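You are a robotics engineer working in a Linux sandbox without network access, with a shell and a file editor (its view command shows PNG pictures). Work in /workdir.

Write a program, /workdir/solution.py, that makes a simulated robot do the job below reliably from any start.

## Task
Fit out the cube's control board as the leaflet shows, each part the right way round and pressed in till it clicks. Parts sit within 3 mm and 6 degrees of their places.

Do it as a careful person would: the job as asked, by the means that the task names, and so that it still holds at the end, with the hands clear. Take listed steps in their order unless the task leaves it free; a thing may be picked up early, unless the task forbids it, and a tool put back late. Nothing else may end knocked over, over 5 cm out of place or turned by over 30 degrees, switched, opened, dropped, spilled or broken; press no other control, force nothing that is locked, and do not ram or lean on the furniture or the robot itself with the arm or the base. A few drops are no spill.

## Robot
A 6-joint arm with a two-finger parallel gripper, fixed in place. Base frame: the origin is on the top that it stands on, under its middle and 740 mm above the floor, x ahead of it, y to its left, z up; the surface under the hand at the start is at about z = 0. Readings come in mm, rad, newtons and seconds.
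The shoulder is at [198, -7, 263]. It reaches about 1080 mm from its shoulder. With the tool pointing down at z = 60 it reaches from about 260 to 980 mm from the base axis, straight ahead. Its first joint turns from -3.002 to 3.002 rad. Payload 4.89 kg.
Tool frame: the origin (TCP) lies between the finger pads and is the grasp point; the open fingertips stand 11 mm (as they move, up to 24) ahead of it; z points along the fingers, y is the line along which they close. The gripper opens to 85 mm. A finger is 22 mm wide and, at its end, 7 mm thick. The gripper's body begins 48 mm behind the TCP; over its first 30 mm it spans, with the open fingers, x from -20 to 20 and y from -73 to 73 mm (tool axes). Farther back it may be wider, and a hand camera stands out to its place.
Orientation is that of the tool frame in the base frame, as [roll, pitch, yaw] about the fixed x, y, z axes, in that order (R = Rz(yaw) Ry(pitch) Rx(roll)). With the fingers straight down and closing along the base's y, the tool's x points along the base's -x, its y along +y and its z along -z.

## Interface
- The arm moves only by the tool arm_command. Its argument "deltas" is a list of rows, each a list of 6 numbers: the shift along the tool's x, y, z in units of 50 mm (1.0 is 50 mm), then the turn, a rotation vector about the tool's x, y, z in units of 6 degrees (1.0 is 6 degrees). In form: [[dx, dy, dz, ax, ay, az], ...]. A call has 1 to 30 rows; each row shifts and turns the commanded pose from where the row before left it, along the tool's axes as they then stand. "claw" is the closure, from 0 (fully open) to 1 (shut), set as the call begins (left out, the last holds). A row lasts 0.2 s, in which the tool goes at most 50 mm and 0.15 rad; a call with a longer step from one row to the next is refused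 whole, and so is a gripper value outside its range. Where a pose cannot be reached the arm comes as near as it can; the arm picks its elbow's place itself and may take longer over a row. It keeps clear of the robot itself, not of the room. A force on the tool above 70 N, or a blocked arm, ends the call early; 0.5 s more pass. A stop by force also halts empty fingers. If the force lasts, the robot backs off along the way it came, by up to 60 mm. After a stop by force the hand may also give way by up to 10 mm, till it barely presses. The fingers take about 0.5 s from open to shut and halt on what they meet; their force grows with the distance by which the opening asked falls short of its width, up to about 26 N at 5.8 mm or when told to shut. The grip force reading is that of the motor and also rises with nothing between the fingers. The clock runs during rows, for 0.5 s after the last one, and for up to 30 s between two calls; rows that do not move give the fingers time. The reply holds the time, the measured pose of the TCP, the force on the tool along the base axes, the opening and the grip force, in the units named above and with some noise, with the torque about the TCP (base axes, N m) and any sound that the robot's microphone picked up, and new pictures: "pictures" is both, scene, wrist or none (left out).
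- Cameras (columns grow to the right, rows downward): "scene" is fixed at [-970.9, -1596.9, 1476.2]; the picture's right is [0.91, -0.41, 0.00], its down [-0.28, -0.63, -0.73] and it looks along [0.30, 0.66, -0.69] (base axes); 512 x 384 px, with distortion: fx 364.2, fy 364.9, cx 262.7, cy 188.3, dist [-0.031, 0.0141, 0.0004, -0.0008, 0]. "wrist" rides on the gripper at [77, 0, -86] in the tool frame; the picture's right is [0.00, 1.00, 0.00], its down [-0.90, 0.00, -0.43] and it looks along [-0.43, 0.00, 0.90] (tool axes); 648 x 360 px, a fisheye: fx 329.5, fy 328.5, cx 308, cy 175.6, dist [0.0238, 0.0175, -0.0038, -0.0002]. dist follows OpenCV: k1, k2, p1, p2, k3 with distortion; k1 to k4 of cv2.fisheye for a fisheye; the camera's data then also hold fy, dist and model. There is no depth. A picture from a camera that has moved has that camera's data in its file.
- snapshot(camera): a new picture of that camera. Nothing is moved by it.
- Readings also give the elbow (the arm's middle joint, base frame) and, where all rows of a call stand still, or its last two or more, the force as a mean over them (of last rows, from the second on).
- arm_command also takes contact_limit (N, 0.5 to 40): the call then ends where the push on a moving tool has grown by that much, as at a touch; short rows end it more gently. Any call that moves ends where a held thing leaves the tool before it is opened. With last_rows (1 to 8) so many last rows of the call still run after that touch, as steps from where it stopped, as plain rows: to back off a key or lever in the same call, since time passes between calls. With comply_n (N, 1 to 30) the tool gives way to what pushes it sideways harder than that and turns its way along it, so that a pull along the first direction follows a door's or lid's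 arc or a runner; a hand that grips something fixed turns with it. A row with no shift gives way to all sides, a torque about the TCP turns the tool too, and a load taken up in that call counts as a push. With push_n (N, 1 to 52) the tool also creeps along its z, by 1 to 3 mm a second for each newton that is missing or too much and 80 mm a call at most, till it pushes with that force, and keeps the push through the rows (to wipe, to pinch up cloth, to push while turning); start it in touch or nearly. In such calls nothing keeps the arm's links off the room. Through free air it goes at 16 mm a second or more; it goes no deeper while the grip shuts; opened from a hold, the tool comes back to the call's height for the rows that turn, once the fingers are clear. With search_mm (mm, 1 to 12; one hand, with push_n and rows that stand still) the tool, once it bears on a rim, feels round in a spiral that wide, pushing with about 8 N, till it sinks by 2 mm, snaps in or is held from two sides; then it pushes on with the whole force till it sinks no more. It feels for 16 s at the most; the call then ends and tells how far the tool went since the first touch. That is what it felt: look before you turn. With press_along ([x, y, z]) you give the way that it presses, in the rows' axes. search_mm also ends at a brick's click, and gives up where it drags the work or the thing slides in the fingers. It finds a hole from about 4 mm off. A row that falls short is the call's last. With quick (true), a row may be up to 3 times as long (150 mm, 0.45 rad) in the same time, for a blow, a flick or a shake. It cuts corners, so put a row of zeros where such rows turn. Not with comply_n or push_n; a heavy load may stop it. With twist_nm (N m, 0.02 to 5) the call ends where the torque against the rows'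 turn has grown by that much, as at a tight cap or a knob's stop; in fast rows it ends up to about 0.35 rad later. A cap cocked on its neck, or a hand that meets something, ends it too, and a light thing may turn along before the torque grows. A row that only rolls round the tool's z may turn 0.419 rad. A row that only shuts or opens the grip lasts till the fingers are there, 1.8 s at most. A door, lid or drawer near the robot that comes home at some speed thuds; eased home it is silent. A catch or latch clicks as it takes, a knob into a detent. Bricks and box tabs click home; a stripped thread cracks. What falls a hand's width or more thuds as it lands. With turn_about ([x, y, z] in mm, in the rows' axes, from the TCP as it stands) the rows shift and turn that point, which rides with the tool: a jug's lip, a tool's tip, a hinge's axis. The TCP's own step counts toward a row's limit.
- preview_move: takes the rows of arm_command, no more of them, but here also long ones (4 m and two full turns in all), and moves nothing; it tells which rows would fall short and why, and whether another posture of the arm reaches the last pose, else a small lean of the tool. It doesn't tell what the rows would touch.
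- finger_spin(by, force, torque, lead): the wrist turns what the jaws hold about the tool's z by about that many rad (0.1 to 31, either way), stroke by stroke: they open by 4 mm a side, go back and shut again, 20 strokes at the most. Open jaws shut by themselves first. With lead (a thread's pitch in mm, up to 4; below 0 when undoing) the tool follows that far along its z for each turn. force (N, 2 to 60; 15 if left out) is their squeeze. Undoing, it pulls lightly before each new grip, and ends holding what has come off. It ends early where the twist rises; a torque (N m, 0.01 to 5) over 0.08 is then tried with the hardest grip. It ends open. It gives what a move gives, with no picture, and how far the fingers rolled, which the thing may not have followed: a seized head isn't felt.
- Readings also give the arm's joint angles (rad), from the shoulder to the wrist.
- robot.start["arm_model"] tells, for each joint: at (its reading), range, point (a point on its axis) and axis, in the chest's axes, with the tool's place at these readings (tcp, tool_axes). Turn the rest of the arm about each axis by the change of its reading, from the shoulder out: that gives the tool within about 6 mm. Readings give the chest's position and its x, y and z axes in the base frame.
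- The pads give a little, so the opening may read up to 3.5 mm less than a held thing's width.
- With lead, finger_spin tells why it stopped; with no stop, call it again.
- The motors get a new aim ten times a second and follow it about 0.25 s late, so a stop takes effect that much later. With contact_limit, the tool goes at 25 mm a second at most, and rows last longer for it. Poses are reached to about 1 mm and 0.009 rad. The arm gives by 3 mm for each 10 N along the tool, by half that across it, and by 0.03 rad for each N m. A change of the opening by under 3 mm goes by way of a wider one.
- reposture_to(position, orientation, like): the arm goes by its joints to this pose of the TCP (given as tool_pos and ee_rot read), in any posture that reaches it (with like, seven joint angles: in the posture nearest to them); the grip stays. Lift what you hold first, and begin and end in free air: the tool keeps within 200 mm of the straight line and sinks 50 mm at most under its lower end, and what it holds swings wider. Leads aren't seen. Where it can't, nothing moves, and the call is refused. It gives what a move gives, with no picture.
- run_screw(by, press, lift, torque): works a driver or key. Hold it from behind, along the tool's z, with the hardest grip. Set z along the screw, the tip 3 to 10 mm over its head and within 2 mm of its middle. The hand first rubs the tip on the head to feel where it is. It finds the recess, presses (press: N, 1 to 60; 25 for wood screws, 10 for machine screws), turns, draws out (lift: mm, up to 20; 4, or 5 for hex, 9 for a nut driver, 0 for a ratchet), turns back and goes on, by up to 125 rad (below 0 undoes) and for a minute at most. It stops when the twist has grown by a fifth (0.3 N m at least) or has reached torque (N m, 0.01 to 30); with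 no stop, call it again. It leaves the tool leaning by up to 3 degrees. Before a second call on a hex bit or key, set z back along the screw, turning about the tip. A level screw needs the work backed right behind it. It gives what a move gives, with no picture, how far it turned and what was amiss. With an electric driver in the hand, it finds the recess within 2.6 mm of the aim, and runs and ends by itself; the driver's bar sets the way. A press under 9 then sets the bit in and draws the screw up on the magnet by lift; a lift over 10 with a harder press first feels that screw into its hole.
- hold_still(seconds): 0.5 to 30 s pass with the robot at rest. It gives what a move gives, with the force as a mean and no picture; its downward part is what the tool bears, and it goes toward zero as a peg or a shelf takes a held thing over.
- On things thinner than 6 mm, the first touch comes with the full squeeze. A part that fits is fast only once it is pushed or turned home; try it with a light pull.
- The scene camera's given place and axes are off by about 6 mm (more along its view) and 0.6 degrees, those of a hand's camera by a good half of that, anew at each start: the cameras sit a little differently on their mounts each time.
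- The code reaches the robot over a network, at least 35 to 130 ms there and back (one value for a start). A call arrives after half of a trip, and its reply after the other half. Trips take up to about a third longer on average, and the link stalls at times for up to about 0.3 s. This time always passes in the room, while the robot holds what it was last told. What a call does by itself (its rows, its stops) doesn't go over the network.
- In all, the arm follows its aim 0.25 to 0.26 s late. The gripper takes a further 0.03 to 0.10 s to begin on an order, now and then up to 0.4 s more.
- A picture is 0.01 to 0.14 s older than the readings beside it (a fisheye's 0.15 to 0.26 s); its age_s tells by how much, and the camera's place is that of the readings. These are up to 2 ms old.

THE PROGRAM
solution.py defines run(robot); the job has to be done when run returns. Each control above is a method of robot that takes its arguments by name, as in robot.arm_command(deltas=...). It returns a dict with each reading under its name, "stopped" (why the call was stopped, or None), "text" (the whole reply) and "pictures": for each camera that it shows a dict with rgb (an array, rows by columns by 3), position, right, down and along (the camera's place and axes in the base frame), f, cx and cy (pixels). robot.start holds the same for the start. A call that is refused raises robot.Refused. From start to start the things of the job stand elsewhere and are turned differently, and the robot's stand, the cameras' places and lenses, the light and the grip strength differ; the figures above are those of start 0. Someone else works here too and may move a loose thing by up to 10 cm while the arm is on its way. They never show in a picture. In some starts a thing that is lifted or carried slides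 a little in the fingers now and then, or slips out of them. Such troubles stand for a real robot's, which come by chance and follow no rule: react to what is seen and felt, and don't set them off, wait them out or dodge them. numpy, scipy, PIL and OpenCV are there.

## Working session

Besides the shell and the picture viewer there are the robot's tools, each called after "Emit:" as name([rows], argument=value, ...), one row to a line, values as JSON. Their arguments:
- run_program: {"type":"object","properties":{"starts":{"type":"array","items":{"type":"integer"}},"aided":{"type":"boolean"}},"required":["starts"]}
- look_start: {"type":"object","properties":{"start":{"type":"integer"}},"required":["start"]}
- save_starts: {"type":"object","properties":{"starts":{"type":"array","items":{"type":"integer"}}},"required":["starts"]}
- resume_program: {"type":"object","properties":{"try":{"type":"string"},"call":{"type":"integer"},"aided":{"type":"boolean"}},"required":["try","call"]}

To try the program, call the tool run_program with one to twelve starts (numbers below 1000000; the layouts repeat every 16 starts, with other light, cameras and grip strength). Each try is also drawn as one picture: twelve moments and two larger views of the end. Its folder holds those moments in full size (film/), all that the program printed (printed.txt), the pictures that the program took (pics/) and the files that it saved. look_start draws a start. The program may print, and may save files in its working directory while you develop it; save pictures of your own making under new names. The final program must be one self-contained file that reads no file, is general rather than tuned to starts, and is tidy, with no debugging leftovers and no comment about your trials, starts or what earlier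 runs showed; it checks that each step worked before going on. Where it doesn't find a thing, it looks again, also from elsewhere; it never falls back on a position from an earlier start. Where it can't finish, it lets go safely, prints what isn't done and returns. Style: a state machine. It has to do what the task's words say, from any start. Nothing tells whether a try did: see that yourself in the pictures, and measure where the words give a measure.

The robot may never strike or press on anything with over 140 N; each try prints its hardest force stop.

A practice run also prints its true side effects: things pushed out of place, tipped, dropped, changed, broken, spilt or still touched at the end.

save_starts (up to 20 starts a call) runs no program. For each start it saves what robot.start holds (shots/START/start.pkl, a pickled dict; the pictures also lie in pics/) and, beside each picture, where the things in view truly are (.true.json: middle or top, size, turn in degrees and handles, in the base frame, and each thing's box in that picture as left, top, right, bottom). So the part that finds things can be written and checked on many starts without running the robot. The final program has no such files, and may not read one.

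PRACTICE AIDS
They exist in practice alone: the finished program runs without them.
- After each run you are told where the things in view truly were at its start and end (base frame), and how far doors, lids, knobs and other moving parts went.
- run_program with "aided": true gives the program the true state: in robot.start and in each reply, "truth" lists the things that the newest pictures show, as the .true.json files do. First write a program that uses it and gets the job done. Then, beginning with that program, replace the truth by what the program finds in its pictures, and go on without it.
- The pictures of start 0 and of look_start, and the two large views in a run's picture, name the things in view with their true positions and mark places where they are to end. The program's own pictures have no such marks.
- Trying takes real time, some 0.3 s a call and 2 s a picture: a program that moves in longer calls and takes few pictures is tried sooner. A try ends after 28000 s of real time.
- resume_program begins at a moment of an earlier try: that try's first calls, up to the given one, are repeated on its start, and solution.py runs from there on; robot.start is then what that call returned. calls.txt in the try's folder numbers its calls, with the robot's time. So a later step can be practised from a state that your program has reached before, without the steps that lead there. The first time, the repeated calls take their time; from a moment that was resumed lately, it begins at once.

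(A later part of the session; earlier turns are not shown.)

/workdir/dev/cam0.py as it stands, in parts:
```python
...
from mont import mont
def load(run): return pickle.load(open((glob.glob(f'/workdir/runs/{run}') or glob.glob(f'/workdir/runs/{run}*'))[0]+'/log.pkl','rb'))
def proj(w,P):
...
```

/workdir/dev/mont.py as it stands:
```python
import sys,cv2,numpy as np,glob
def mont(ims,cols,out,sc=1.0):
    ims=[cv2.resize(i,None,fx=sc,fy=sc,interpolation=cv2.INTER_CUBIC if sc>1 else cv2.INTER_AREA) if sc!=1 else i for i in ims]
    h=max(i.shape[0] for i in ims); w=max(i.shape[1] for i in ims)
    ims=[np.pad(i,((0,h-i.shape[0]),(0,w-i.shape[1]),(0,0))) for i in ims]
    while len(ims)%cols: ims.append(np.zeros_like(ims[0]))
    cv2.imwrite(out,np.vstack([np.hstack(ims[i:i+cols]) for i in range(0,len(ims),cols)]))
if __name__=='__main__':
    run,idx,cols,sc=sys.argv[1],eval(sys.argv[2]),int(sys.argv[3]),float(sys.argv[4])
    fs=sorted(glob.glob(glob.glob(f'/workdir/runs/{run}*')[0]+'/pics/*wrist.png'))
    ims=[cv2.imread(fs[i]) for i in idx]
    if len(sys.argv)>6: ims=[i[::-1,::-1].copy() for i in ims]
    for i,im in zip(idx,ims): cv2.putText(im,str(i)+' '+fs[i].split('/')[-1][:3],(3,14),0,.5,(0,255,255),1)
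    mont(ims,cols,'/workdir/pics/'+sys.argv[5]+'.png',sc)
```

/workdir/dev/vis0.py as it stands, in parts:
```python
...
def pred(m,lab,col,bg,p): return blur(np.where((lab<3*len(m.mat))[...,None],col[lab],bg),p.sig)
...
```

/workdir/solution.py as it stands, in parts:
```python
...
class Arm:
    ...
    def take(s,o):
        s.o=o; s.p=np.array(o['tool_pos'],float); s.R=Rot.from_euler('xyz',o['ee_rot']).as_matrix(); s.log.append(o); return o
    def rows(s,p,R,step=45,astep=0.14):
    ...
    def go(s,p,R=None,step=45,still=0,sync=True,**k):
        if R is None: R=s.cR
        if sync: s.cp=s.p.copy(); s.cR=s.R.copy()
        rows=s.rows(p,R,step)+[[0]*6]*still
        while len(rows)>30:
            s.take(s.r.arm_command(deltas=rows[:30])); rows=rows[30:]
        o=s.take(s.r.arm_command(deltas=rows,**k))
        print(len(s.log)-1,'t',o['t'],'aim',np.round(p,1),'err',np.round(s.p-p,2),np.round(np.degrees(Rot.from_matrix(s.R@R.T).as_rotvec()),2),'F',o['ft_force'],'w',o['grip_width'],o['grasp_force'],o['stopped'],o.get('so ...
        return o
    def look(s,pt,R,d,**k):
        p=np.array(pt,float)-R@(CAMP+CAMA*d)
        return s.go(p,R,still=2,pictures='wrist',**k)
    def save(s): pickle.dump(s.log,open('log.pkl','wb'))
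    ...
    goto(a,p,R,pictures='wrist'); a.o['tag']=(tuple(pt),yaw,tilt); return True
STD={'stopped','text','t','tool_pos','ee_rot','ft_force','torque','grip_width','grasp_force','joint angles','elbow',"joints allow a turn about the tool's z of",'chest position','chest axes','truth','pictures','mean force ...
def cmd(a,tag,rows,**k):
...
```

View /workdir/pics/a.png

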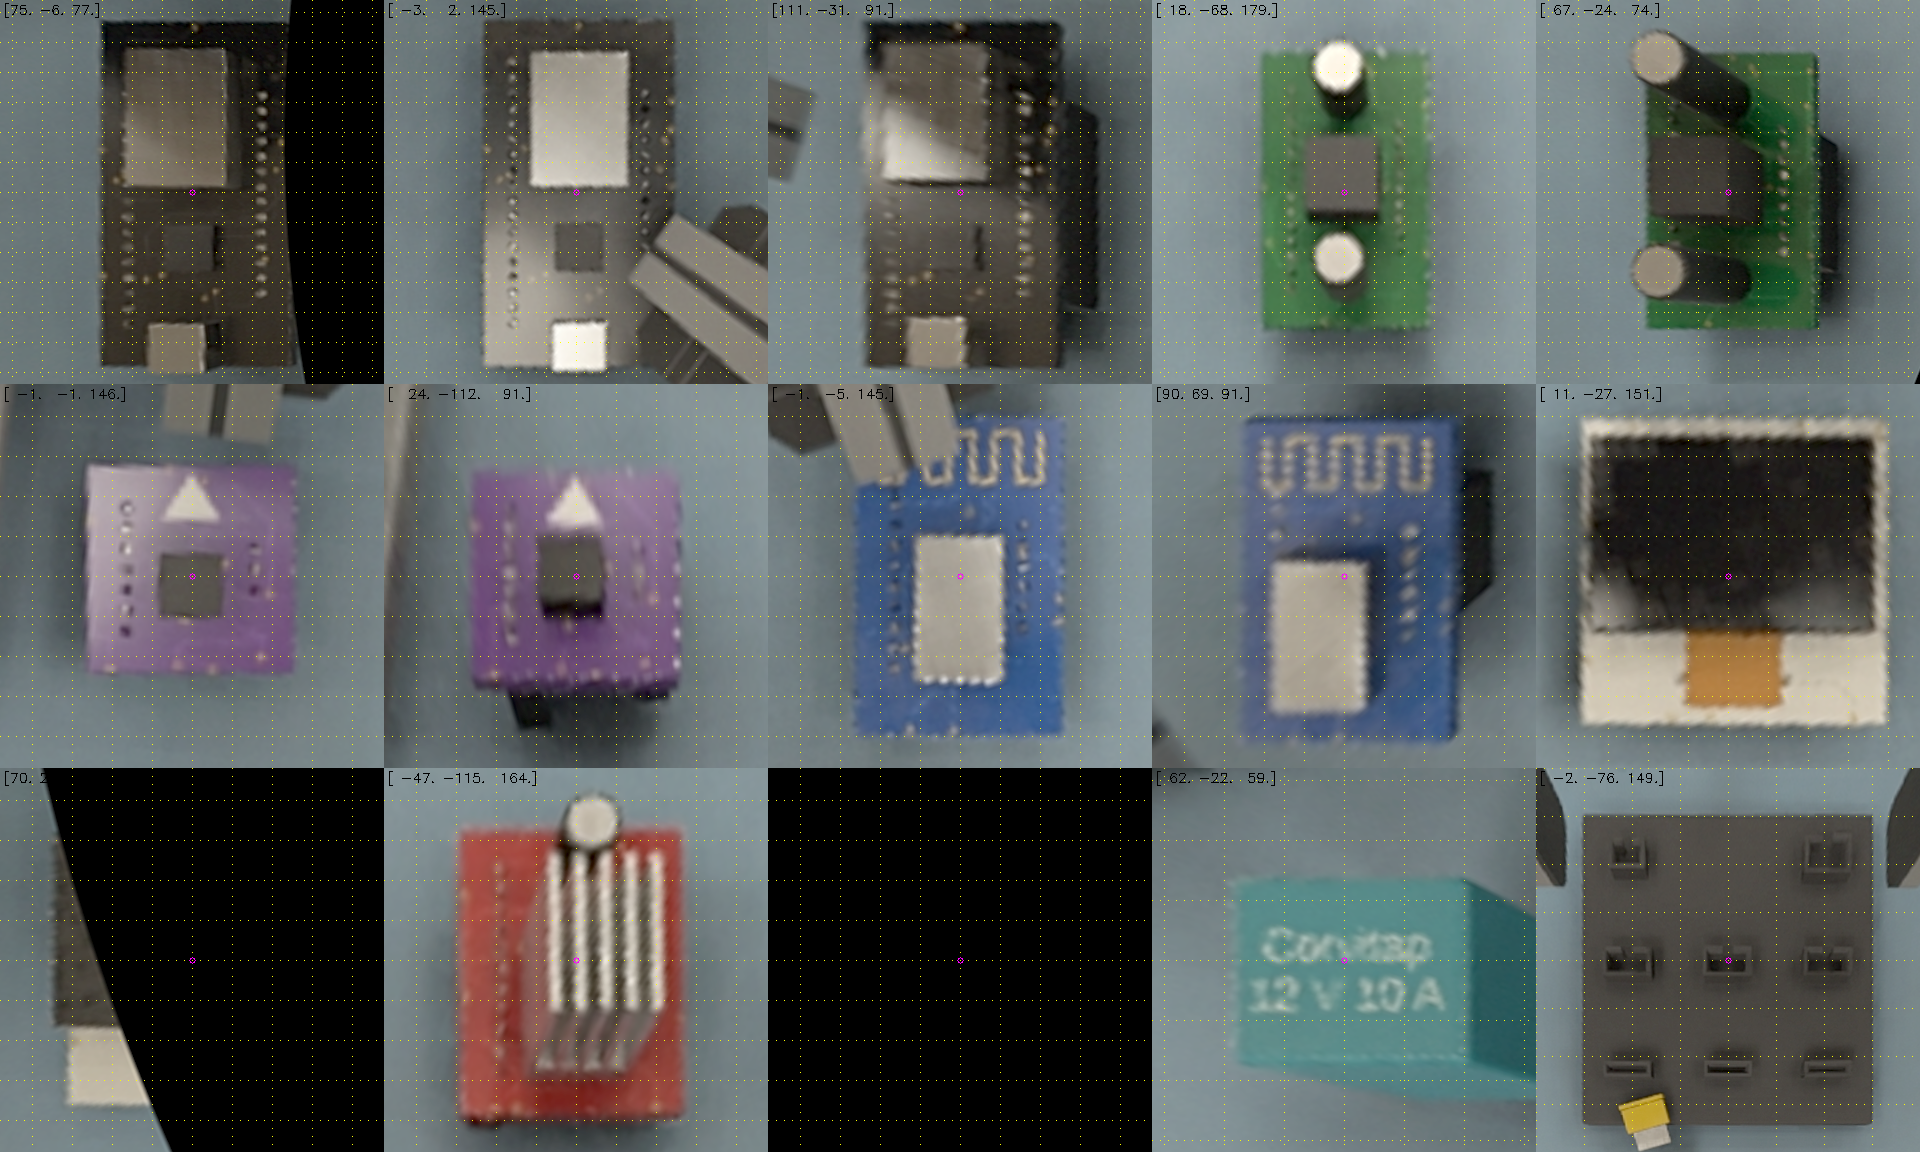

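```bash
mkdir -p /workdir/src; cd /workdir/src; cat > 10_geometry.py <<'E'
"""Fits out the cube's control board in the order of the leaflet.

A state machine (class Job, at the end) surveys the table with the wrist camera, calibrates that
camera on the board, and then takes each part through look, pick, carry, insert, press and check.
Lengths are in mm. A pose is a 4 x 4 matrix in the base frame unless its name says otherwise.
"""
import functools
import itertools
from collections import namedtuple

import cv2
import numpy as np
from scipy.optimize import least_squares
from scipy.spatial.transform import Rotation

F32 = np.float32
UP = np.array([0., 0., 1.])


# ------------------------------------------------------------------------------------ geometry

def shifted(x=0., y=0., z=0.):
    pose = np.eye(4)
    pose[:3, 3] = x, y, z
    return pose


def turned(axis, degrees):
    i, j = {'x': (1, 2), 'y': (2, 0), 'z': (0, 1)}[axis]
    c, s = np.cos(np.radians(degrees)), np.sin(np.radians(degrees))
    pose = np.eye(4)
    pose[i, i], pose[i, j], pose[j, i], pose[j, j] = c, -s, s, c
    return pose


def flat_pose(x, y, yaw):
    return shifted(x, y) @ turned('z', yaw)


def twisted(shift, rotation_vector):
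    pose = shifted(*shift)
    pose[:3, :3] = cv2.Rodrigues(np.asarray(rotation_vector, float))[0]
    return pose


def inverse(pose):
    return np.linalg.inv(pose)


def apply(pose, points):
    return np.asarray(points) @ pose[:3, :3].T + pose[:3, 3]


def length(vectors):
    return np.sqrt(np.square(vectors).sum(-1))


def unit(vector):
    return vector / length(vector)


def yaw_of(pose):
    return np.degrees(np.arctan2(pose[1, 0], pose[0, 0]))


def angle_between(a, b):
    """The turn from one pose to another, in degrees."""
    return np.degrees(np.arccos(np.clip((np.sum(a[:3, :3] * b[:3, :3]) - 1) / 2, -1, 1)))


def grid(xs, ys, z=0.):
    x, y = np.meshgrid(xs, ys)
    return np.dstack([x, y, np.full(x.shape, z, float)])


def blur(image, sigma):
    return cv2.GaussianBlur(image, (0, 0), sigma)


POINTING_DOWN = turned('y', 180)
CORNERS = np.array(list(itertools.product((0, 1), repeat=3)))
Solid = namedtuple('Solid', 'paint round low high')


def box(paint, width, depth, bottom, top, x=0., y=0.):
    return Solid(paint, False, (x - width / 2, y - depth / 2, bottom), (x + width / 2, y + depth / 2, top))


def rod(paint, diameter, bottom, top, x=0., y=0.):
    return box(paint, diameter, diameter, bottom, top, x, y)._replace(round=True)


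class Shape:
    """A thing made of boxes and upright rods, in its own frame."""

    def __init__(self, *solids):
        self.solids = solids
        self.low = np.array([s.low for s in solids], float)
        self.high = np.array([s.high for s in solids], float)
        self.corners = self.low[:, None] + CORNERS * (self.high - self.low)[:, None]
        self.middle = (self.low.min(0) + self.high.max(0)) / 2
        self.radius = length(self.corners - self.middle).max()
E
cat > 40_camera.py <<'E'


# ------------------------------------------------------------------------------------ pictures

class Picture:
    """A wrist picture. lens holds the corrections of the camera's mount and optics, shared by all."""

    def __init__(self, data, lens, tool, joints, opening):
        self.data, self.lens, self.tool, self.joints, self.opening = data, lens, tool, joints, opening
        u, _, v = np.linalg.svd(np.c_[data['right'], data['down'], data['along']])
        self.given = shifted(*data['position'])
        self.given[:3, :3] = u @ v

    def camera(self, lens=None):
        lens = self.lens if lens is None else lens
        return self.given @ twisted(lens[:3], lens[3:6] / 100)

    @property
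    def eye(self):
        return self.camera()[:3, 3]

    def project(self, points, lens=None):
        lens, data = self.lens if lens is None else lens, self.data
        seen = apply(inverse(self.camera(lens)), points)
        off_axis = np.maximum(length(seen[..., :2]), 1e-9)
        angle = np.minimum(np.arctan2(off_axis, seen[..., 2]), 1.7)
        spread = angle * (np.polyval([*data['dist'][::-1], 1], angle ** 2) + lens[9] / 100 * angle ** 2)
        focal = np.array([data['f'], data['fy']]) + lens[6]
        return seen[..., :2] * (spread / off_axis)[..., None] * focal + (data['cx'] + lens[7], data['cy'] + lens[8])

    def sample(self, points):
        """The colours at a grid of points, and where these aren't hidden by the robot."""
        pixels = self.project(points).astype(F32)
        colours = cv2.remap(self.data['rgb'].astype(F32), pixels, None, cv2.INTER_CUBIC, borderMode=cv2.BORDER_REPLICATE)
        return np.maximum(colours, 0) * self.gain, cv2.remap(self.unhidden, pixels, None, cv2.INTER_NEAREST).astype(F32)

    def shows(self, points):
        pixels = self.project(points).astype(F32).reshape(1, -1, 2)
        return cv2.remap(self.unhidden, pixels, None, cv2.INTER_NEAREST).reshape(np.shape(points)[:-1]) > 0

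    @functools.cached_property
    def unhidden(self):
        mask = np.ones(self.data['rgb'].shape[:2], np.uint8)
        bodies = [(self.tool, solid) for solid in finger_solids(self.opening)] + [(np.eye(4), PLATE)]
        for pose, solid in bodies:
            outline = self.project(apply(pose, surface_points(solid, max(np.subtract(solid.high, solid.low)) / 4)))
            cv2.fillConvexPoly(mask, cv2.convexHull(outline.round().astype(np.int32)), 0)
        centres = np.vstack([link_centres(self.joints), MAST_CENTRES])
        radii = np.r_[LINK_RADII, np.full(len(MAST_CENTRES), MAST_RADIUS + 8)]
        sizes = self.data['f'] * 1.1 * np.arcsin(np.minimum(radii / length(centres - self.eye), 1))
        ahead = apply(inverse(self.camera()), centres)[:, 2] > 0
        for pixel, size in zip(self.project(centres[ahead]).astype(int), sizes[ahead]):
            cv2.circle(mask, pixel.tolist(), int(size), 0, -1)
        return cv2.erode(mask, np.ones((3, 3) if self.lens.any() else (15, 15)), borderValue=0)

    @functools.cached_property
    def gain(self):
        """Factors for red, green and blue that give the table its usual colour."""
        pixels = self.data['rgb'][::4, ::4].reshape(-1, 3).astype(F32) + 1
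        red, green, blue = np.log(pixels).T
        table = (abs(blue - red - .4) < .28) & (abs(green - red - .62 * (blue - red)) < .09) & (pixels[:, 1] > 50)
        if table.mean() < .02:
            return np.ones(3, F32)
        return (TABLE_COLOUR / np.median(pixels[table], axis=0)).astype(F32)


class Patch:
    """The part of a picture round a point, as a pinhole camera aimed at that point would show it."""

    def __init__(self, picture, point, radius, step):
        camera = picture.camera()
        self.eye, self.step = camera[:3, 3], step
        along = unit(point - self.eye)
        right = unit(np.cross(camera[:3, 1], along))
        self.axes = np.array([right, np.cross(along, right), along])
        self.size = int(2 * radius / step) | 1
        self.focal = length(point - self.eye) / step
        self.slopes = ((np.arange(self.size) - self.size // 2) / self.focal).astype(F32)
        self.rays = grid(self.slopes, self.slopes, 1) @ self.axes
        self.image, self.valid = picture.sample(self.eye + self.rays)
        self.softness = max(.6, .8 * self.focal / picture.data['f'])

    def render(self, shape, pose):
        """For each pixel the face of the shape that it shows (3 to a solid, -1 for none), and its depth."""
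        eye = apply(inverse(pose), self.eye)
        axes = (self.axes @ pose[:3, :3]).astype(F32)
        right, down, along = axes[:, :, None, None]
        rays = along + right * self.slopes + down * self.slopes[:, None]
        rays[rays == 0] = 1e-9
        corners = (shape.corners - eye) @ axes.T
        pixels = corners[..., :2] / corners[..., 2:] * self.focal + self.size // 2
        firsts, lasts = np.clip([pixels.min(1), pixels.max(1) + 2], 0, self.size).astype(int)
        lows, highs = (np.array([shape.low, shape.high]) - eye).astype(F32)[..., None, None]
        faces = np.full((self.size, self.size), -1)
        depth = np.full(faces.shape, 1e4, F32)
        for i, (first, last, low, high) in enumerate(zip(firsts, lasts, lows, highs)):
            window = np.s_[..., first[1]:last[1], first[0]:last[0]]
            to_low, to_high = low / rays[window], high / rays[window]
            enter, leave = np.minimum(to_low, to_high), np.maximum(to_low, to_high)
            if shape.solids[i].round:
                (x, y, _), (dx, dy, _) = (low + high) / 2, rays[window]
                square, aside = dx * dx + dy * dy, dx * y - dy * x
                chord = ((high[0] - low[0]) / 2) ** 2 * square - aside ** 2
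                chord, nearest = np.sign(chord) * np.sqrt(abs(chord)) / square, (dx * x + dy * y) / square
                enter[0], leave[:2] = nearest - chord, nearest + chord
                enter[1] = np.where(aside > 0, enter[0], 0)
            near = enter.max(0)
            hit = (near < leave.min(0)) & (near < depth[window])
            np.copyto(depth[window], near, where=hit)
            np.copyto(faces[window], 3 * i + np.where(enter[2] == near, 2, enter[1] == near), where=hit)
        return faces, depth

    def imitate(self, faces):
        """The picture that these faces would give, each in the colour that fits it best."""
        inside, index = faces >= 0, faces.ravel() + 1
        outside = (blur(inside.astype(F32), self.softness) < .03) * self.valid + F32(1e-5)
        reach = max(1.3 / self.step, 2.5 * self.softness)
        ground = blur(self.image * outside[..., None], reach) / blur(outside, reach)[..., None]
        areas = np.maximum(np.bincount(index, self.valid.ravel()), 1)[:, None]
        colours, imitation = np.zeros((len(areas), 3), F32), 0
        for _ in range(3):
            rest = ((self.image - imitation) * self.valid[..., None]).reshape(-1, 3)
            colours += np.stack([np.bincount(index, channel) for channel in rest.T], 1) / areas
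            imitation = blur(np.where(inside[..., None], np.maximum(colours, 0)[faces + 1], ground), self.softness)
        return imitation

    def pull(self, shape, pose, frame, slack):
        """Normal equations for the shift and turn (about frame) that lay the shape's edges on the picture's."""
        faces, depth = self.render(shape, pose)
        extra = slack / self.step
        width = np.hypot(extra, self.softness)
        imitation = blur(self.imitate(faces), extra)
        error = blur(self.image, extra) - imitation
        across, down = (cv2.Sobel(imitation, -1, 1 - k, k) / F32(8 * self.step) for k in (0, 1))
        contrast = blur((across ** 2 + down ** 2).sum(2), 2.5 * width)
        weight = self.valid / (contrast + 150) / (1 + (error ** 2).sum(2) / (contrast * (.5 + 2 * slack) + 200))
        depth = cv2.erode(depth, np.ones((int(4 * width) | 1,) * 2))
        used = depth < 1e4
        used[::2] = used[:, ::2] = False
        levers = apply(inverse(frame), self.eye + self.rays[used] * depth[used, None])
        right, below = (np.c_[np.broadcast_to(axis, levers.shape), np.cross(levers, axis)]
                        for axis in self.axes[:2] @ frame[:3, :3])
        slope = -(across[used][..., None] * right[:, None] + down[used][..., None] * below[:, None]).reshape(-1, 6)
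        weighted = slope.T * np.repeat(weight[used], 3) * 12 * self.step ** 2
        return weighted @ slope, weighted @ error[used].ravel()


def fine_patch(picture, shape, pose):
    middle = apply(pose, shape.middle)
    return Patch(picture, middle, shape.radius + 4, max(length(middle - picture.eye) / 850, shape.radius / 110))


def refine(shape, pose, patches, play, axes=np.eye(4), slacks=(1., .6, .3, .15, .15)):
    """Fits a pose to the patches. play: how far it may be off along and about the axes (mm, degrees)."""
    frame = axes.copy()
    frame[:3, 3] = apply(pose, shape.middle)
    stiffness = np.diag(np.maximum(np.r_[play[:3], np.radians(play[3:])], 1e-5) ** -2.)
    local, change = inverse(frame) @ pose, np.zeros(6)
    for slack in slacks:
        pulls = [patch.pull(shape, pose, frame @ shifted(*change[:3]), slack) for patch in patches]
        step = np.linalg.solve(sum(p[0] for p in pulls) + stiffness, sum(p[1] for p in pulls) - stiffness @ change)
        change += 1.25 * step / max(1, length(step[:3]) / 1.5, length(step[3:]) / .1)
        pose = frame @ twisted(change[:3], change[3:]) @ local
    return pose
E
cat > 30_body.py <<'E'


# ------------------------------------------------------------------------------- the robot's body

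SHOULDER = np.array([60., 0., 263.])
UPPER_ARM, FOREARM, SIDESTEP, WRIST, HAND = 425., 392., 134., 100., 242.
JOINT_LOW = np.array([-2.4, -1.0, .25, -1.12, -2.75, -3.0])
JOINT_HIGH = np.array([2.4, 1.9, 2.83, 4.73, 2.75, 3.0])
CAMERA_PLACE = np.array([77., 0., -86.])
CAMERA_PITCH = 25.5
PLATE = box('black', 266, 345, 68, 100, 17, -39.5)
MAST_PLACE, MAST_RADIUS = np.array([-85., -168.]), 30
MAST_CENTRES = np.array([(*MAST_PLACE, z) for z in range(100, 700, 25)])


def arm_points(joints):
    """Elbow, forearm's end and wrist, and the axes of the last three joints, for one or many postures."""
    base, shoulder, elbow, first, second, _ = np.moveaxis(np.asarray(joints), -1, 0)[..., None]
    ahead = np.cos(base) * (1, 0, 0) + np.sin(base) * (0, 1, 0)
    side = np.cos(base) * (0, 1, 0) - np.sin(base) * (1, 0, 0)
    at_elbow = SHOULDER + UPPER_ARM * (np.sin(shoulder) * ahead + np.cos(shoulder) * UP)
    at_end = at_elbow + FOREARM * (np.sin(shoulder + elbow) * ahead + np.cos(shoulder + elbow) * UP)
    pitch = shoulder + elbow - first
    back = np.sin(pitch) * UP - np.cos(pitch) * ahead
    along = np.cos(second) * side - np.sin(second) * (np.sin(pitch) * ahead + np.cos(pitch) * UP)
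    return at_elbow, at_end, at_end + SIDESTEP * side - WRIST * back, side, back, along


def tool_pose(joints):
    _, _, wrist, _, back, along = arm_points(joints)
    roll = np.asarray(joints)[..., 5:]
    x = np.cos(roll) * back + np.sin(roll) * np.cross(along, back)
    pose = np.zeros(roll.shape[:-1] + (4, 4))
    pose[..., :3, :] = np.stack([x, np.cross(along, x), along, wrist + HAND * along], -1)
    pose[..., 3, 3] = 1
    return pose


def joints_for(pose, flip):
    """Joint angles for one or many tool poses, with the wrist bent one way (1) or the other (-1); NaN if none."""
    along, x = pose[..., :3, 2], pose[..., :3, 0]
    wrist = pose[..., :3, 3] - HAND * along - SHOULDER
    with np.errstate(invalid='ignore', divide='ignore'):
        base = np.arctan2(wrist[..., 1], wrist[..., 0]) - np.arcsin(SIDESTEP / length(wrist[..., :2]))
        ahead = np.stack([np.cos(base), np.sin(base), 0 * base], -1)
        second = flip * np.arccos(along[..., 1] * ahead[..., 0] - along[..., 0] * ahead[..., 1])
        pitch = np.arctan2(-flip * (along * ahead).sum(-1), -flip * along[..., 2])
        out, height = (wrist * ahead).sum(-1) - WRIST * np.cos(pitch), wrist[..., 2] + WRIST * np.sin(pitch)
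        elbow = np.arccos((out ** 2 + height ** 2 - UPPER_ARM ** 2 - FOREARM ** 2) / (2 * UPPER_ARM * FOREARM))
        shoulder = np.arctan2(out, height) - np.arctan2(FOREARM * np.sin(elbow), UPPER_ARM + FOREARM * np.cos(elbow))
        first = (shoulder + elbow - pitch + 1.33) % (2 * np.pi) - 1.33
    back = np.sin(pitch)[..., None] * UP - np.cos(pitch)[..., None] * ahead
    roll = np.arctan2(-(back * pose[..., :3, 1]).sum(-1), (back * x).sum(-1))
    return np.stack([base, shoulder, elbow, first, second, roll], -1)


def within_range(joints):
    """Whether the joints are within their ranges and the wrist is away from its straight position."""
    return ((joints > JOINT_LOW) & (joints < JOINT_HIGH)).all(-1) & (abs(joints[..., 4]) > .35)


# The links as rows of balls: base column, shoulder, upper arm, elbow, forearm and three wrist links.
LINKS = ([72] * 4, [72] * 2, [58] * 9, [66] * 2, [68, 62, 50] + [46] * 6, [52] * 3, [54] * 3, [50] * 4)
LINK_RADII = np.concatenate(LINKS).astype(float)
LINK_INDEX = np.repeat(np.arange(len(LINKS)), [len(link) for link in LINKS])


def link_centres(joints):
    elbow, end, wrist, side, back, along = arm_points(joints)
    shoulder = np.broadcast_to(SHOULDER, side.shape)
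    spans = ((shoulder - 140 * UP, shoulder + 10 * UP), (shoulder + 80 * side, shoulder + 150 * side),
             (shoulder + 138 * side, elbow + 138 * side), (elbow + 150 * side, elbow + 75 * side),
             (elbow + 7 * side, end + 7 * side), (end - 12 * side, end + 90 * side),
             (end + SIDESTEP * side + 24 * back, wrist - 15 * back), (wrist - 20 * along, wrist + 100 * along))
    return np.concatenate([np.linspace(a, b, len(link), axis=-2) for (a, b), link in zip(spans, LINKS)], -2)


def fingertip(opening):
    """How far the fingertips stand ahead of the TCP."""
    return np.sqrt(57.5 ** 2 - (opening / 2 - 5.7) ** 2) - 33.2


def finger_solids(opening):
    """Pads, their brackets and the linkage of both fingers, in the tool frame."""
    tip, half = fingertip(opening), opening / 2
    pieces = [(11, half, half + 7.5, tip - 37.5, tip), (7.5, half + 7, half + 13, tip - 30, tip - 5.5),
              (7.5, half + 7, half + 16, tip - 40, tip - 9), (13.5, half + 1, half + 20, tip - 52, tip - 36),
              (19.5, half + 1, half + 15, tip - 56, tip - 38)]
    for share in (0, .33, .67, 1):
        y, z = half + 25.5 + share * (30 - .85 * half), tip - 51 - share * (13 + tip + .5 * half)
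        pieces.append((13.5, y - 7, y + 6.5, z - 9, z + 6))
        y, z = half + 7.5 + share * (5.7 - half), tip - 52 - share * (22 + tip)
        pieces.append((19.5, y - 7, y + 7, z - 7, z + 7))
    return [box('black', 2 * x, outer - inner, bottom, top, 0, side * (inner + outer) / 2)
            for x, inner, outer, bottom, top in pieces for side in (1, -1)]


PALM = (box('black', 76, 86, -140, -76), box('black', 20, 54, -130, -78, -44), box('black', 66, 36, -122, -80, 64))


def surface_points(solid, spacing):
    axes = [np.linspace(a, b, int(np.ceil((b - a) / spacing)) + 1) for a, b in zip(solid.low, solid.high)]
    points = np.stack(np.meshgrid(*axes), -1).reshape(-1, 3)
    return points[(np.isclose(points, solid.low) | np.isclose(points, solid.high)).any(1)]


@functools.lru_cache(maxsize=None)
def hand_balls(opening):
    """Points all over the hand, in the tool frame, each with the room that it is to be given."""
    fingers = finger_solids(opening)
    points = np.vstack([surface_points(solid, 4.5) for solid in fingers[:6]]
                       + [surface_points(solid, 14) for solid in fingers[6:] + list(PALM)])
    return points, np.clip((fingertip(opening) - 12 - points[:, 2]) / 14, 0, 6)
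E
cat > 20_things.py <<'E'


# -------------------------------------------------------------------------------- the job's things

TABLE_COLOUR = np.array([110., 138., 158.])
E
cd ..; cat > build.sh <<'E'
#!/bin/sh
# build.sh [dev-file]: dev/sol.py is the plain program; solution.py gets the dev hooks appended if given
cd /workdir; cat src/*.py > dev/sol.py; cat src/*.py $1 > solution.py; python -m py_compile solution.py
E
chmod +x build.sh; cat src/*.py > dev/sol.py; cat > dev/dv.py <<'E'
import os,sys,pickle,glob,time,json
os.system('cat /workdir/src/*.py > /workdir/dev/sol.py')
sys.dont_write_bytecode=True
from sol import *
import sol
from mont import mont
np.set_printoptions(precision=2,suppress=True,linewidth=170)
def load(run): return pickle.load(open((glob.glob(f'/workdir/runs/{run}') or glob.glob(f'/workdir/runs/{run}*'))[0]+'/log.pkl','rb'))
def gam(im,g=.7): return (255*(np.clip(im,0,255)/255.)**g).astype(np.uint8)[...,::-1].copy()
def toolof(o):
    T=shifted(*o['tool_pos']); T[:3,:3]=Rotation.from_euler('xyz',o['ee_rot']).as_matrix(); return T
def pic(o,lens): return Picture(o['pictures']['wrist'],lens,toolof(o),np.delete(o['joint angles'],2),o['grip_width'])
def overlay(shape,pose,p,size=240,text=''):
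    lab,_=p.render(shape,pose); im=gam(p.image*(.6+.4*p.valid[...,None]))
    im=cv2.resize(im,(size,size),interpolation=cv2.INTER_CUBIC)
    q=object.__new__(Patch); q.__dict__.update(p.__dict__); q.size=size; q.focal=p.focal*size/p.size; q.slopes=((np.arange(size)-(size-1)/2)/q.focal).astype(F32); lab,_=q.render(shape,pose)
    e=(lab!=np.roll(lab,1,0))|(lab!=np.roll(lab,1,1)); im[e]=im[e]//2+np.array((127,0,127),np.uint8)
    cv2.putText(im,text,(2,12),0,.42,(0,0,0)); return im
def show(ims,cols,sc=1.): mont(ims,cols,'/workdir/pics/a.png',sc)
E
cd dev; rm ../pics/a.png; python - <<'E'
from dv import *
lens=np.array([0.48,-.86,.85,-0.77,-0.42,0.51,0.66,-2.43,-0.52,-0.15])
L=load('012_start0'); L5=load('005'); O=[L[54],L[0]]+[o for o in L5 if 'wrist' in o['pictures'] and 5<o['grip_width']<60]
print([(o['grip_width']) for o in O]); print({k:v for k,v in L[54]['pictures']['wrist'].items() if k!='rgb'})
ims=[]
for o in O[:3]+O[-1:]:
    p=pic(o,lens); im=gam(o['pictures']['wrist']['rgb'],.55); m=p.unhidden; im[m!=cv2.erode(m,np.ones((2,2)))]=(0,0,255); ims.append(im[150:,60:560]); print(p.gain)
show(ims,2,1.8)
q=np.delete(L[54]['joint angles'],2); print(tool_pose(q)-toolof(L[54]),joints_for(toolof(L[54]),1)-q, tool_pose(joints_for(toolof(L[54]),-1))-toolof(L[54]))
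E
```

```text
[0.0, 85.3, 40.0, 40.5, 20.0, 20.6, 36.1, 28.0, 28.0, 27.8, 36.1, 16.8, 16.8, 16.8, 25.3, 20.0, 20.0, 20.0, 28.2, 17.4, 17.4, 17.4, 25.9]
{'position': array([ 343.2, -380. ,  194.7]), 'right': array([ 0., -1.,  0.]), 'down': array([-1., -0.,  0.]), 'along': array([-0., -0., -1.]), 'f': 329.5, 'cx': 308.0, 'cy': 175.6, 'fy': 328.5, 'dist': array([ 0.02,  0.02, -0.  , -0.  ]), 'model': 'fisheye', 'age_s': 0.213}
[1.17 1.24 1.36]
[1.22 1.29 1.42]
[1.12 1.19 1.31]
[1.13 1.2  1.33]
[[-0.   -0.    0.   -0.13]
 [-0.    0.   -0.   -0.12]
 [ 0.    0.    0.    0.4 ]
 [ 0.    0.    0.    0.  ]] [ 0.  0. -0.  0.  0. -0.] [[ 0. -0.  0.  0.]
 [-0.  0. -0.  0.]
 [-0.  0.  0. -0.]
 [ 0.  0.  0.  0.]]
```

View /workdir/pics/a.png

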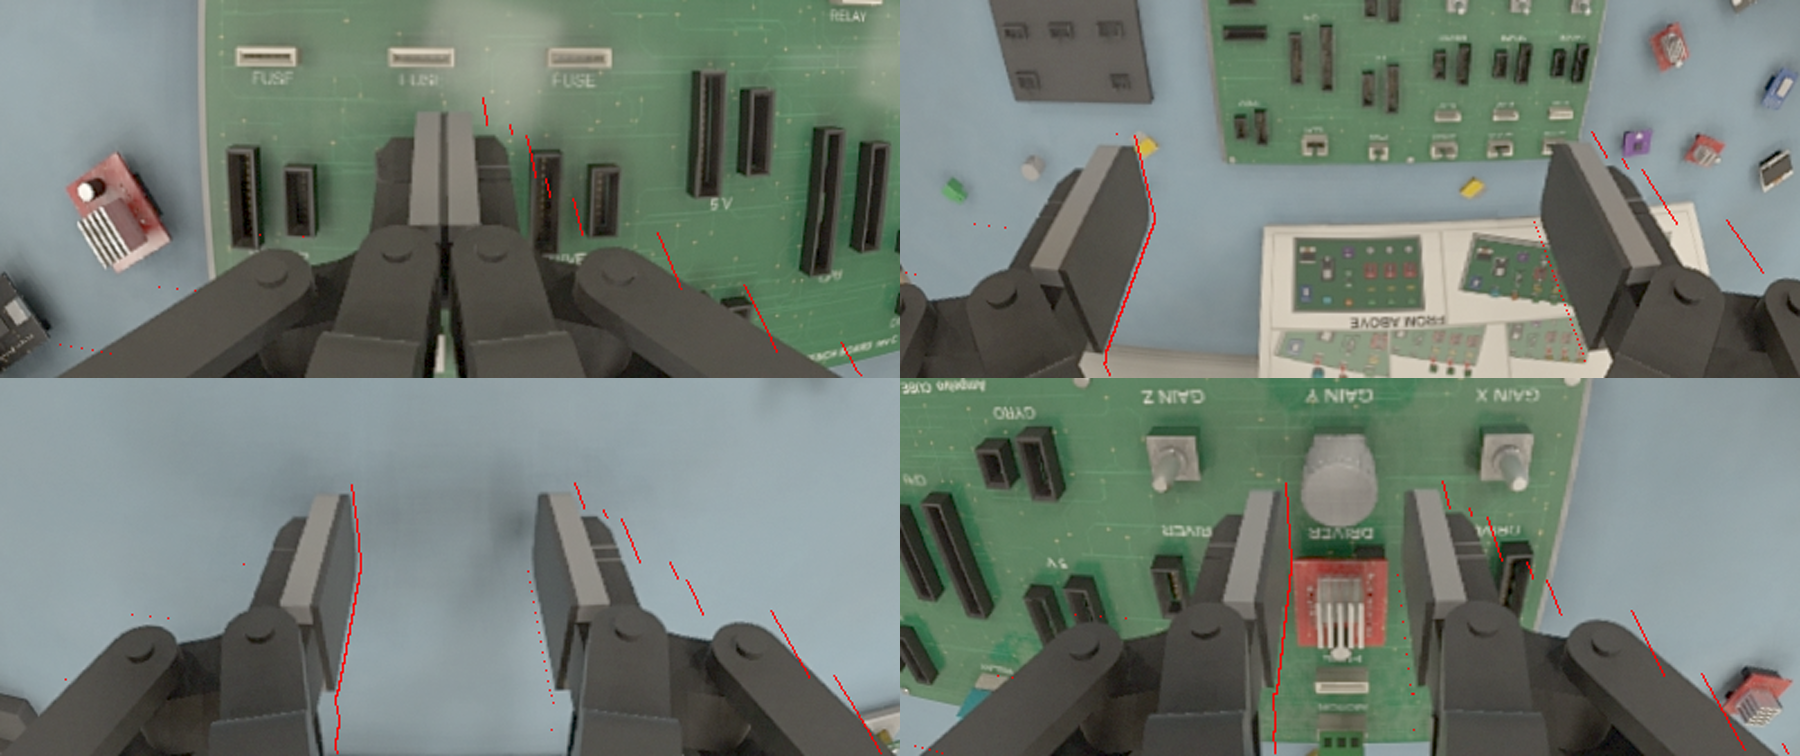

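```bash
cd /workdir/src; cat > 20_things.py <<'E'


# -------------------------------------------------------------------------------- the job's things
# Every part's frame has its origin under its foot and, once the part is seated, the board's axes:
# x to the right and y upward in the leaflet's view from above.

TABLE_SIZE = (1200, 800)
TABLE_COLOUR = np.array([110., 138., 158.])
BOARD_TOP, SOCKET_TOP, HOLDER_TOP = 16.6, 24.6, 10.


def socket(paint, width, depth, x=0., y=0., keyed=False, height=8.):
    """A hollow shell; a keyed one has a gap in its wall at +y."""
    wall = 1.5
    solids = [box(paint, wall, depth, 0, height, x + side * (width - wall) / 2, y) for side in (-1, 1)]
    solids += [box(paint, width - 2 * wall, wall, 0, height, x, y - (depth - wall) / 2),
               box('black', width - 2 * wall, depth - 2 * wall, 0, .1, x, y)]
    pieces = [(width / 2 - wall - 2, side * (width / 2 - wall + 2) / 2) for side in (-1, 1)] if keyed else [(width - 2 * wall, 0)]
    return solids + [box(paint, size, wall, 0, height, x + at, y + (depth - wall) / 2) for size, at in pieces]


def socket_pair(half_pitch, long, short):
    return Shape(*socket('black', 9, long + 4, -half_pitch), *socket('black', 9, short + 4, half_pitch))


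COLUMNS = (-122., -76., -30.)
SOCKETS = {
    'cpu': (socket_pair(11.2, 48, 38), [(72.2, -14.5)]),
    'gyro': (socket_pair(8, 17, 9), [(22, -54)]),
    'regulator': (socket_pair(9, 37, 25), [(22, 12)]),
    'display': (Shape(*socket('black', 31, 9, 0, 13), *socket('black', 19, 9, 0, -13)), [(119.3, -48.3)]),
    'radio': (socket_pair(8, 25, 15), [(120.7, 45.7)]),
    'driver': (socket_pair(9, 30, 20), [(x, -8) for x in COLUMNS]),
    'fuse': (Shape(*socket('white', 19, 6)), [(x, 36) for x in COLUMNS]),
    'green': (Shape(*socket('white', 19.5, 11.7, keyed=True)), [(x, 67.5) for x in COLUMNS]),
    'relay': (Shape(*socket('white', 18.7, 14.8, keyed=True)), [(72, 62)]),
    'orange': (Shape(*socket('white', 14.3, 11.7, keyed=True)), [(22, 67.5)]),
    'knob': (Shape(box('steel', 14, 14, 0, 7), rod('steel', 8, 7, 10), rod('steel', 5, 10, 21)), [(x, -58) for x in COLUMNS]),
}
E
cd ../dev; cat >> dv.py <<'E'
def fitdims(fn,P,patches,its=7,h=.2,prior=.02,name=''):
    """fn(**P)->(shape,[pose per patch])"""
    keys=list(P); x=np.array([P[k] for k in keys],float); x0=x.copy()
    for it in range(its):
        H=np.zeros((len(x),len(x))); g=np.zeros(len(x))
        for i,p in enumerate(patches):
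            def ren(x):
                m,T=fn(**dict(zip(keys,x))); return m,p.render(m,T[i] if isinstance(T,list) else T)[0]
            m,lab=ren(x); N=3*len(m.solids)+1; fg=lab>=0; sig=p.softness
            w=(blur(fg.astype(F32),sig)<.03)*p.valid+F32(1e-5); bg=blur(p.image*w[...,None],1.3/p.step)/blur(w,1.3/p.step)[...,None]
            n=np.maximum(np.bincount(lab.ravel()+1,p.valid.ravel(),N),1)[:,None]
            mean=lambda a: np.stack([np.bincount(lab.ravel()+1,(a[...,k]*p.valid).ravel(),N) for k in range(3)],1)/n
            col=mean(p.image).astype(F32); pred=lambda l: np.where((l>=0)[...,None],col[l+1],bg)
            for _ in range(3): col=np.clip(col+mean(p.image-blur(pred(lab),sig)),0,400).astype(F32)
            ex=(.6 if it<its//2 else .1)/p.step
            pr=blur(pred(lab),np.hypot(ex,sig)); r=blur(p.image,ex)-pr
            G=blur((np.gradient(pr,axis=0)**2+np.gradient(pr,axis=1)**2).sum(2),3*sig)/p.step**2
            w=np.sqrt(p.valid/(G+15**2)/(1+(r*r).sum(2)/(G*.5+200)))[...,None]*p.step
            J=np.array([(blur(pred(ren(x+h*e)[1])-pred(ren(x-h*e)[1]),np.hypot(ex,sig))*w/(2*h))[::2,::2].ravel() for e in np.eye(len(x))])
            H+=4*J@J.T; g+=4*J@(r*w)[::2,::2].ravel()
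        x+=np.clip(1.2*np.linalg.solve(H+np.eye(len(x))*(prior+.3),g-prior*(x-x0)),-1,1)
    P=dict(zip(keys,x)); print(name,' '.join(f'{k}={v:.2f}' for k,v in P.items()),flush=True); return P
E
cat > cal1.py <<'E'
from dv import *
lens=np.array([0.48,-.86,.85,-0.77,-0.42,0.51,0.66,-2.43,-0.52,-0.15])
L=load('012_start0'); P=[pic(o,lens) for o in L[54:] if 'wrist' in o['pictures']]
B=flat_pose(303,-450,-90)
S=[(k,s) for k,(s,xy) in SOCKETS.items() for _ in xy]; XY=np.array([p for k,(s,xy) in SOCKETS.items() for p in xy],float)
for it in range(2):
    obs=[]; t0=time.time()
    for i,p in enumerate(P):
        for j,(k,s) in enumerate(S):
            T=B@shifted(*XY[j],BOARD_TOP); c=apply(T,s.middle); d=unit(c-p.eye)
            if not p.shows(apply(T,s.corners)).all() or length(c-p.eye)>240 or d[2]>-.6: continue
            pa=fine_patch(p,s,T); A=np.eye(4); A[:3,:3]=pa.axes.T
            T2=refine(s,T,[pa],(3,3,0,0,0,0),A,(.6,.3,.15,.15))
            obs.append((i,j,*p.project(apply(T2,s.middle))))
    obs=np.array(obs); I=obs[:,0].astype(int); J=obs[:,1].astype(int); M=np.array([s.middle for k,s in S]); print(len(obs),time.time()-t0)
    for n,fz in ((6,0),(10,1),(10,0)):
        def res(x):
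            W=apply(B,np.c_[x[n+1:].reshape(-1,2),np.full(19,BOARD_TOP+fz*x[n])]+M); l=np.r_[x[:n],np.zeros(10-n)]
            return np.concatenate([(p.project(W[J[I==i]],l)-obs[I==i,2:]).ravel() for i,p in enumerate(P)]+[[x[n]*.01]])
        f=least_squares(res,np.r_[lens[:n],0,XY.ravel()],loss='soft_l1',f_scale=.3); print(f.x[:n+1],np.median(abs(f.fun))*1.48,np.percentile(abs(f.fun),[90,99]))
    lens[:]=f.x[:10]; XY=f.x[11:].reshape(-1,2)
print([(k,*np.round(p,2).tolist()) for (k,s),p in zip(S,XY)]); np.savez('cal1.npz',lens=lens,XY=XY)
e=f.fun[:-1].reshape(-1,2); print(np.array([np.median(e[I==i],0) for i in set(I)]).T)
E
python cal1.py
```

```text
195 9.370989561080933
[ 0.39  0.44  0.83 -0.3   0.28  0.63  0.  ] 0.4759020085110876 [1.12 2.2 ]
[ 0.09 -0.95  1.82 -0.63 -0.9   0.55  0.08 -4.53 -0.25 -0.06 -1.24] 0.3705314101234967 [0.68 2.9 ]
[ 0.08  0.73  2.15 -0.58 -0.93  0.56 -2.84 -4.57  1.51  0.52 -0.  ] 0.4929984171980652 [1.01 2.3 ]
195 9.155715227127075
[ 0.23  0.87  0.76 -0.02  0.37  0.65 -0.  ] 0.4874860666493617 [0.99 1.64]
[ 0.08 -0.75  1.84 -0.45 -0.59  0.55 -0.08 -3.54 -0.36 -0.03 -1.27] 0.3385881528756056 [0.59 1.22]
[ 0.01  1.22  2.34 -0.35 -0.63  0.57 -3.35 -3.72  1.79  0.59  0.  ] 0.5048837064874329 [0.9  1.47]
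[('cpu', 71.84, -14.3), ('gyro', 21.44, -54.1), ('regulator', 22.03, 11.59), ('display', 118.42, -48.54), ('radio', 121.3, 45.16), ('driver', -122.28, -7.87), ('driver', -76.16, -8.15), ('driver', -30.2, -8.42), ('fuse', -122.08, 36.5), ('fuse', -76.06, 36.26), ('fuse', -29.96, 35.99), ('green', -121.9, 68.56), ('green', -75.82, 68.35), ('green', -29.79, 68.06), ('relay', 72.26, 61.49), ('orange', 22.22, 67.78), ('knob', -122.77, -57.43), ('knob', -76.53, -57.61), ('knob', -30.57, -58.08)]
[[ 0.27 -0.55 -0.09 -0.43 -0.01  0.09  0.31  0.01  0.4   0.08  0.02 -0.21  0.35 -0.05  0.54  0.03 -0.09 -0.62  0.38 -0.24  0.09 -0.1  -0.18  0.34  0.74 -0.43 -0.18]
 [-0.99  0.2   0.17  0.06 -0.51  0.44  0.59  0.29 -0.74  0.26  0.76  0.03 -0.79 -0.15  0.15  0.19 -0.63  0.3   0.08  0.1  -0.74  0.13  0.35 -1.06 -0.07  1.04  0.21]]
```

```bash
cd /workdir/dev; sed -i 's/for n,fz in ((6,0),(10,1),(10,0)):/for n,fz in ((6,1),(10,1)):/; s/T=B@shifted(\*XY\[j\],BOARD_TOP)/T=B@shifted(*XY[j],BOARD_TOP-1.3)/; s/flat_pose(303,-450,-90)/flat_pose(303,-450,-90.33)/' cal1.py; python cal1.py; cat > fing.py <<'E'
from dv import *
lens=np.load('cal1.npz')['lens']
L=load('012_start0'); L5=load('005'); O=[L[54],L[0]]+[o for o in L5 if 'wrist' in o['pictures']][:8]; ims=[]
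print(np.array([apply(inverse(toolof(o)),o['pictures']['wrist']['position']) for o in L[54:70] if 'wrist' in o['pictures']]).T)
for o in O:
    p=pic(o,lens); w=o['grip_width']; p.unhidden=np.ones((360,648),np.uint8); p.unhidden[262:]=0
    pa=[Patch(p,apply(p.tool,(8,s*(w/2+3),fingertip(w)-4)),14,.12) for s in (1,-1)]
    fn=lambda tip,x0,x1,y,g,t:(Shape(*[Solid('k',False,(x0,y+min(s*g,s*(g+t)),tip-37.5),(x1,y+max(s*g,s*(g+t)),tip)) for s in (1,-1)]),p.tool)
    P=fitdims(lambda **k:fn(x0=-11,x1=11,**k),dict(tip=fingertip(w)-2,y=0,g=w/2,t=7),pa,name=f'w {w} tip {fingertip(w):.1f}')
    ims.append(overlay(*fn(x0=-11,x1=11,**P),pa[0]))
show(ims,5)
E
python fing.py
```

```text
196 9.21129584312439
[ 0.41 -0.91  1.81 -0.65  0.3   0.53 -1.46] 0.34206876551641696 [0.7  2.14]
[ 0.13 -1.13  1.6  -0.34 -0.59  0.52  0.75 -3.45 -1.34 -0.23 -1.53] 0.33880250061142875 [0.65 2.21]
196 9.575006484985352
[ 0.35 -0.98  1.93 -0.65  0.33  0.55 -1.45] 0.2990286368935722 [0.56 0.94]
[ 0.08 -1.11  1.95 -0.41 -0.55  0.54  0.18 -3.41 -0.95 -0.1  -1.49] 0.30824146314267864 [0.58 0.94]
[('cpu', 71.91, -13.94), ('gyro', 21.75, -53.93), ('regulator', 21.91, 11.87), ('display', 118.78, -47.78), ('radio', 121.03, 45.91), ('driver', -122.23, -8.14), ('driver', -76.09, -8.09), ('driver', -30.21, -7.93), ('fuse', -122.31, 36.01), ('fuse', -76.24, 35.93), ('fuse', -30.15, 35.9), ('green', -122.18, 68.11), ('green', -76.14, 68.03), ('green', -30.18, 67.96), ('relay', 71.93, 61.97), ('orange', 21.86, 67.97), ('knob', -122.42, -58.06), ('knob', -76.33, -57.98), ('knob', -30.29, -58.11)]
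[[ 0.22 -0.37 -0.06 -0.25  0.09 -0.02  0.16 -0.    0.33 -0.01  0.03 -0.28  0.24 -0.12  0.15  0.13 -0.14 -0.62  0.2  -0.02  0.14 -0.38 -0.02  0.36  0.58 -0.31 -0.13]
 [ 0.   -0.23  0.02 -0.05  0.14 -0.09  0.27  0.07  0.02 -0.3   0.38 -0.02  0.14 -0.32  0.05  0.14 -0.13  0.04 -0.32  0.17 -0.11 -0.33  0.36 -0.21 -0.64  0.38  0.19]]
[[ 75.95  76.83  77.13  76.83  75.9   76.83  77.17  76.97  75.94  76.7   77.15]
 [ -0.13   0.14   0.44  -0.02   0.04  -0.02   0.08  -0.43   0.16   0.36   0.37]
 [-85.2  -85.2  -85.   -84.9  -85.29 -84.71 -85.2  -85.12 -85.43 -85.06 -84.88]]
w 0.0 tip 24.0 tip=20.30 y=-0.37 g=0.84 t=4.78
w 85.3 tip 10.9 tip=11.81 y=0.02 g=44.06 t=5.10
w 85.3 tip 10.9 tip=11.81 y=0.02 g=44.06 t=5.10
w 85.3 tip 10.9 tip=10.64 y=-0.05 g=44.09 t=5.19
w 85.8 tip 10.6 tip=14.47 y=-0.02 g=44.25 t=5.32
w 60.0 tip 18.9 tip=21.05 y=0.04 g=31.04 t=5.86
w 60.6 tip 18.8 tip=23.10 y=0.00 g=31.87 t=5.32
w 40.0 tip 22.5 tip=22.86 y=0.02 g=20.71 t=6.21
w 40.5 tip 22.4 tip=25.47 y=-0.03 g=21.73 t=5.18
w 20.0 tip 24.1 tip=22.41 y=0.02 g=11.68 t=5.09
```

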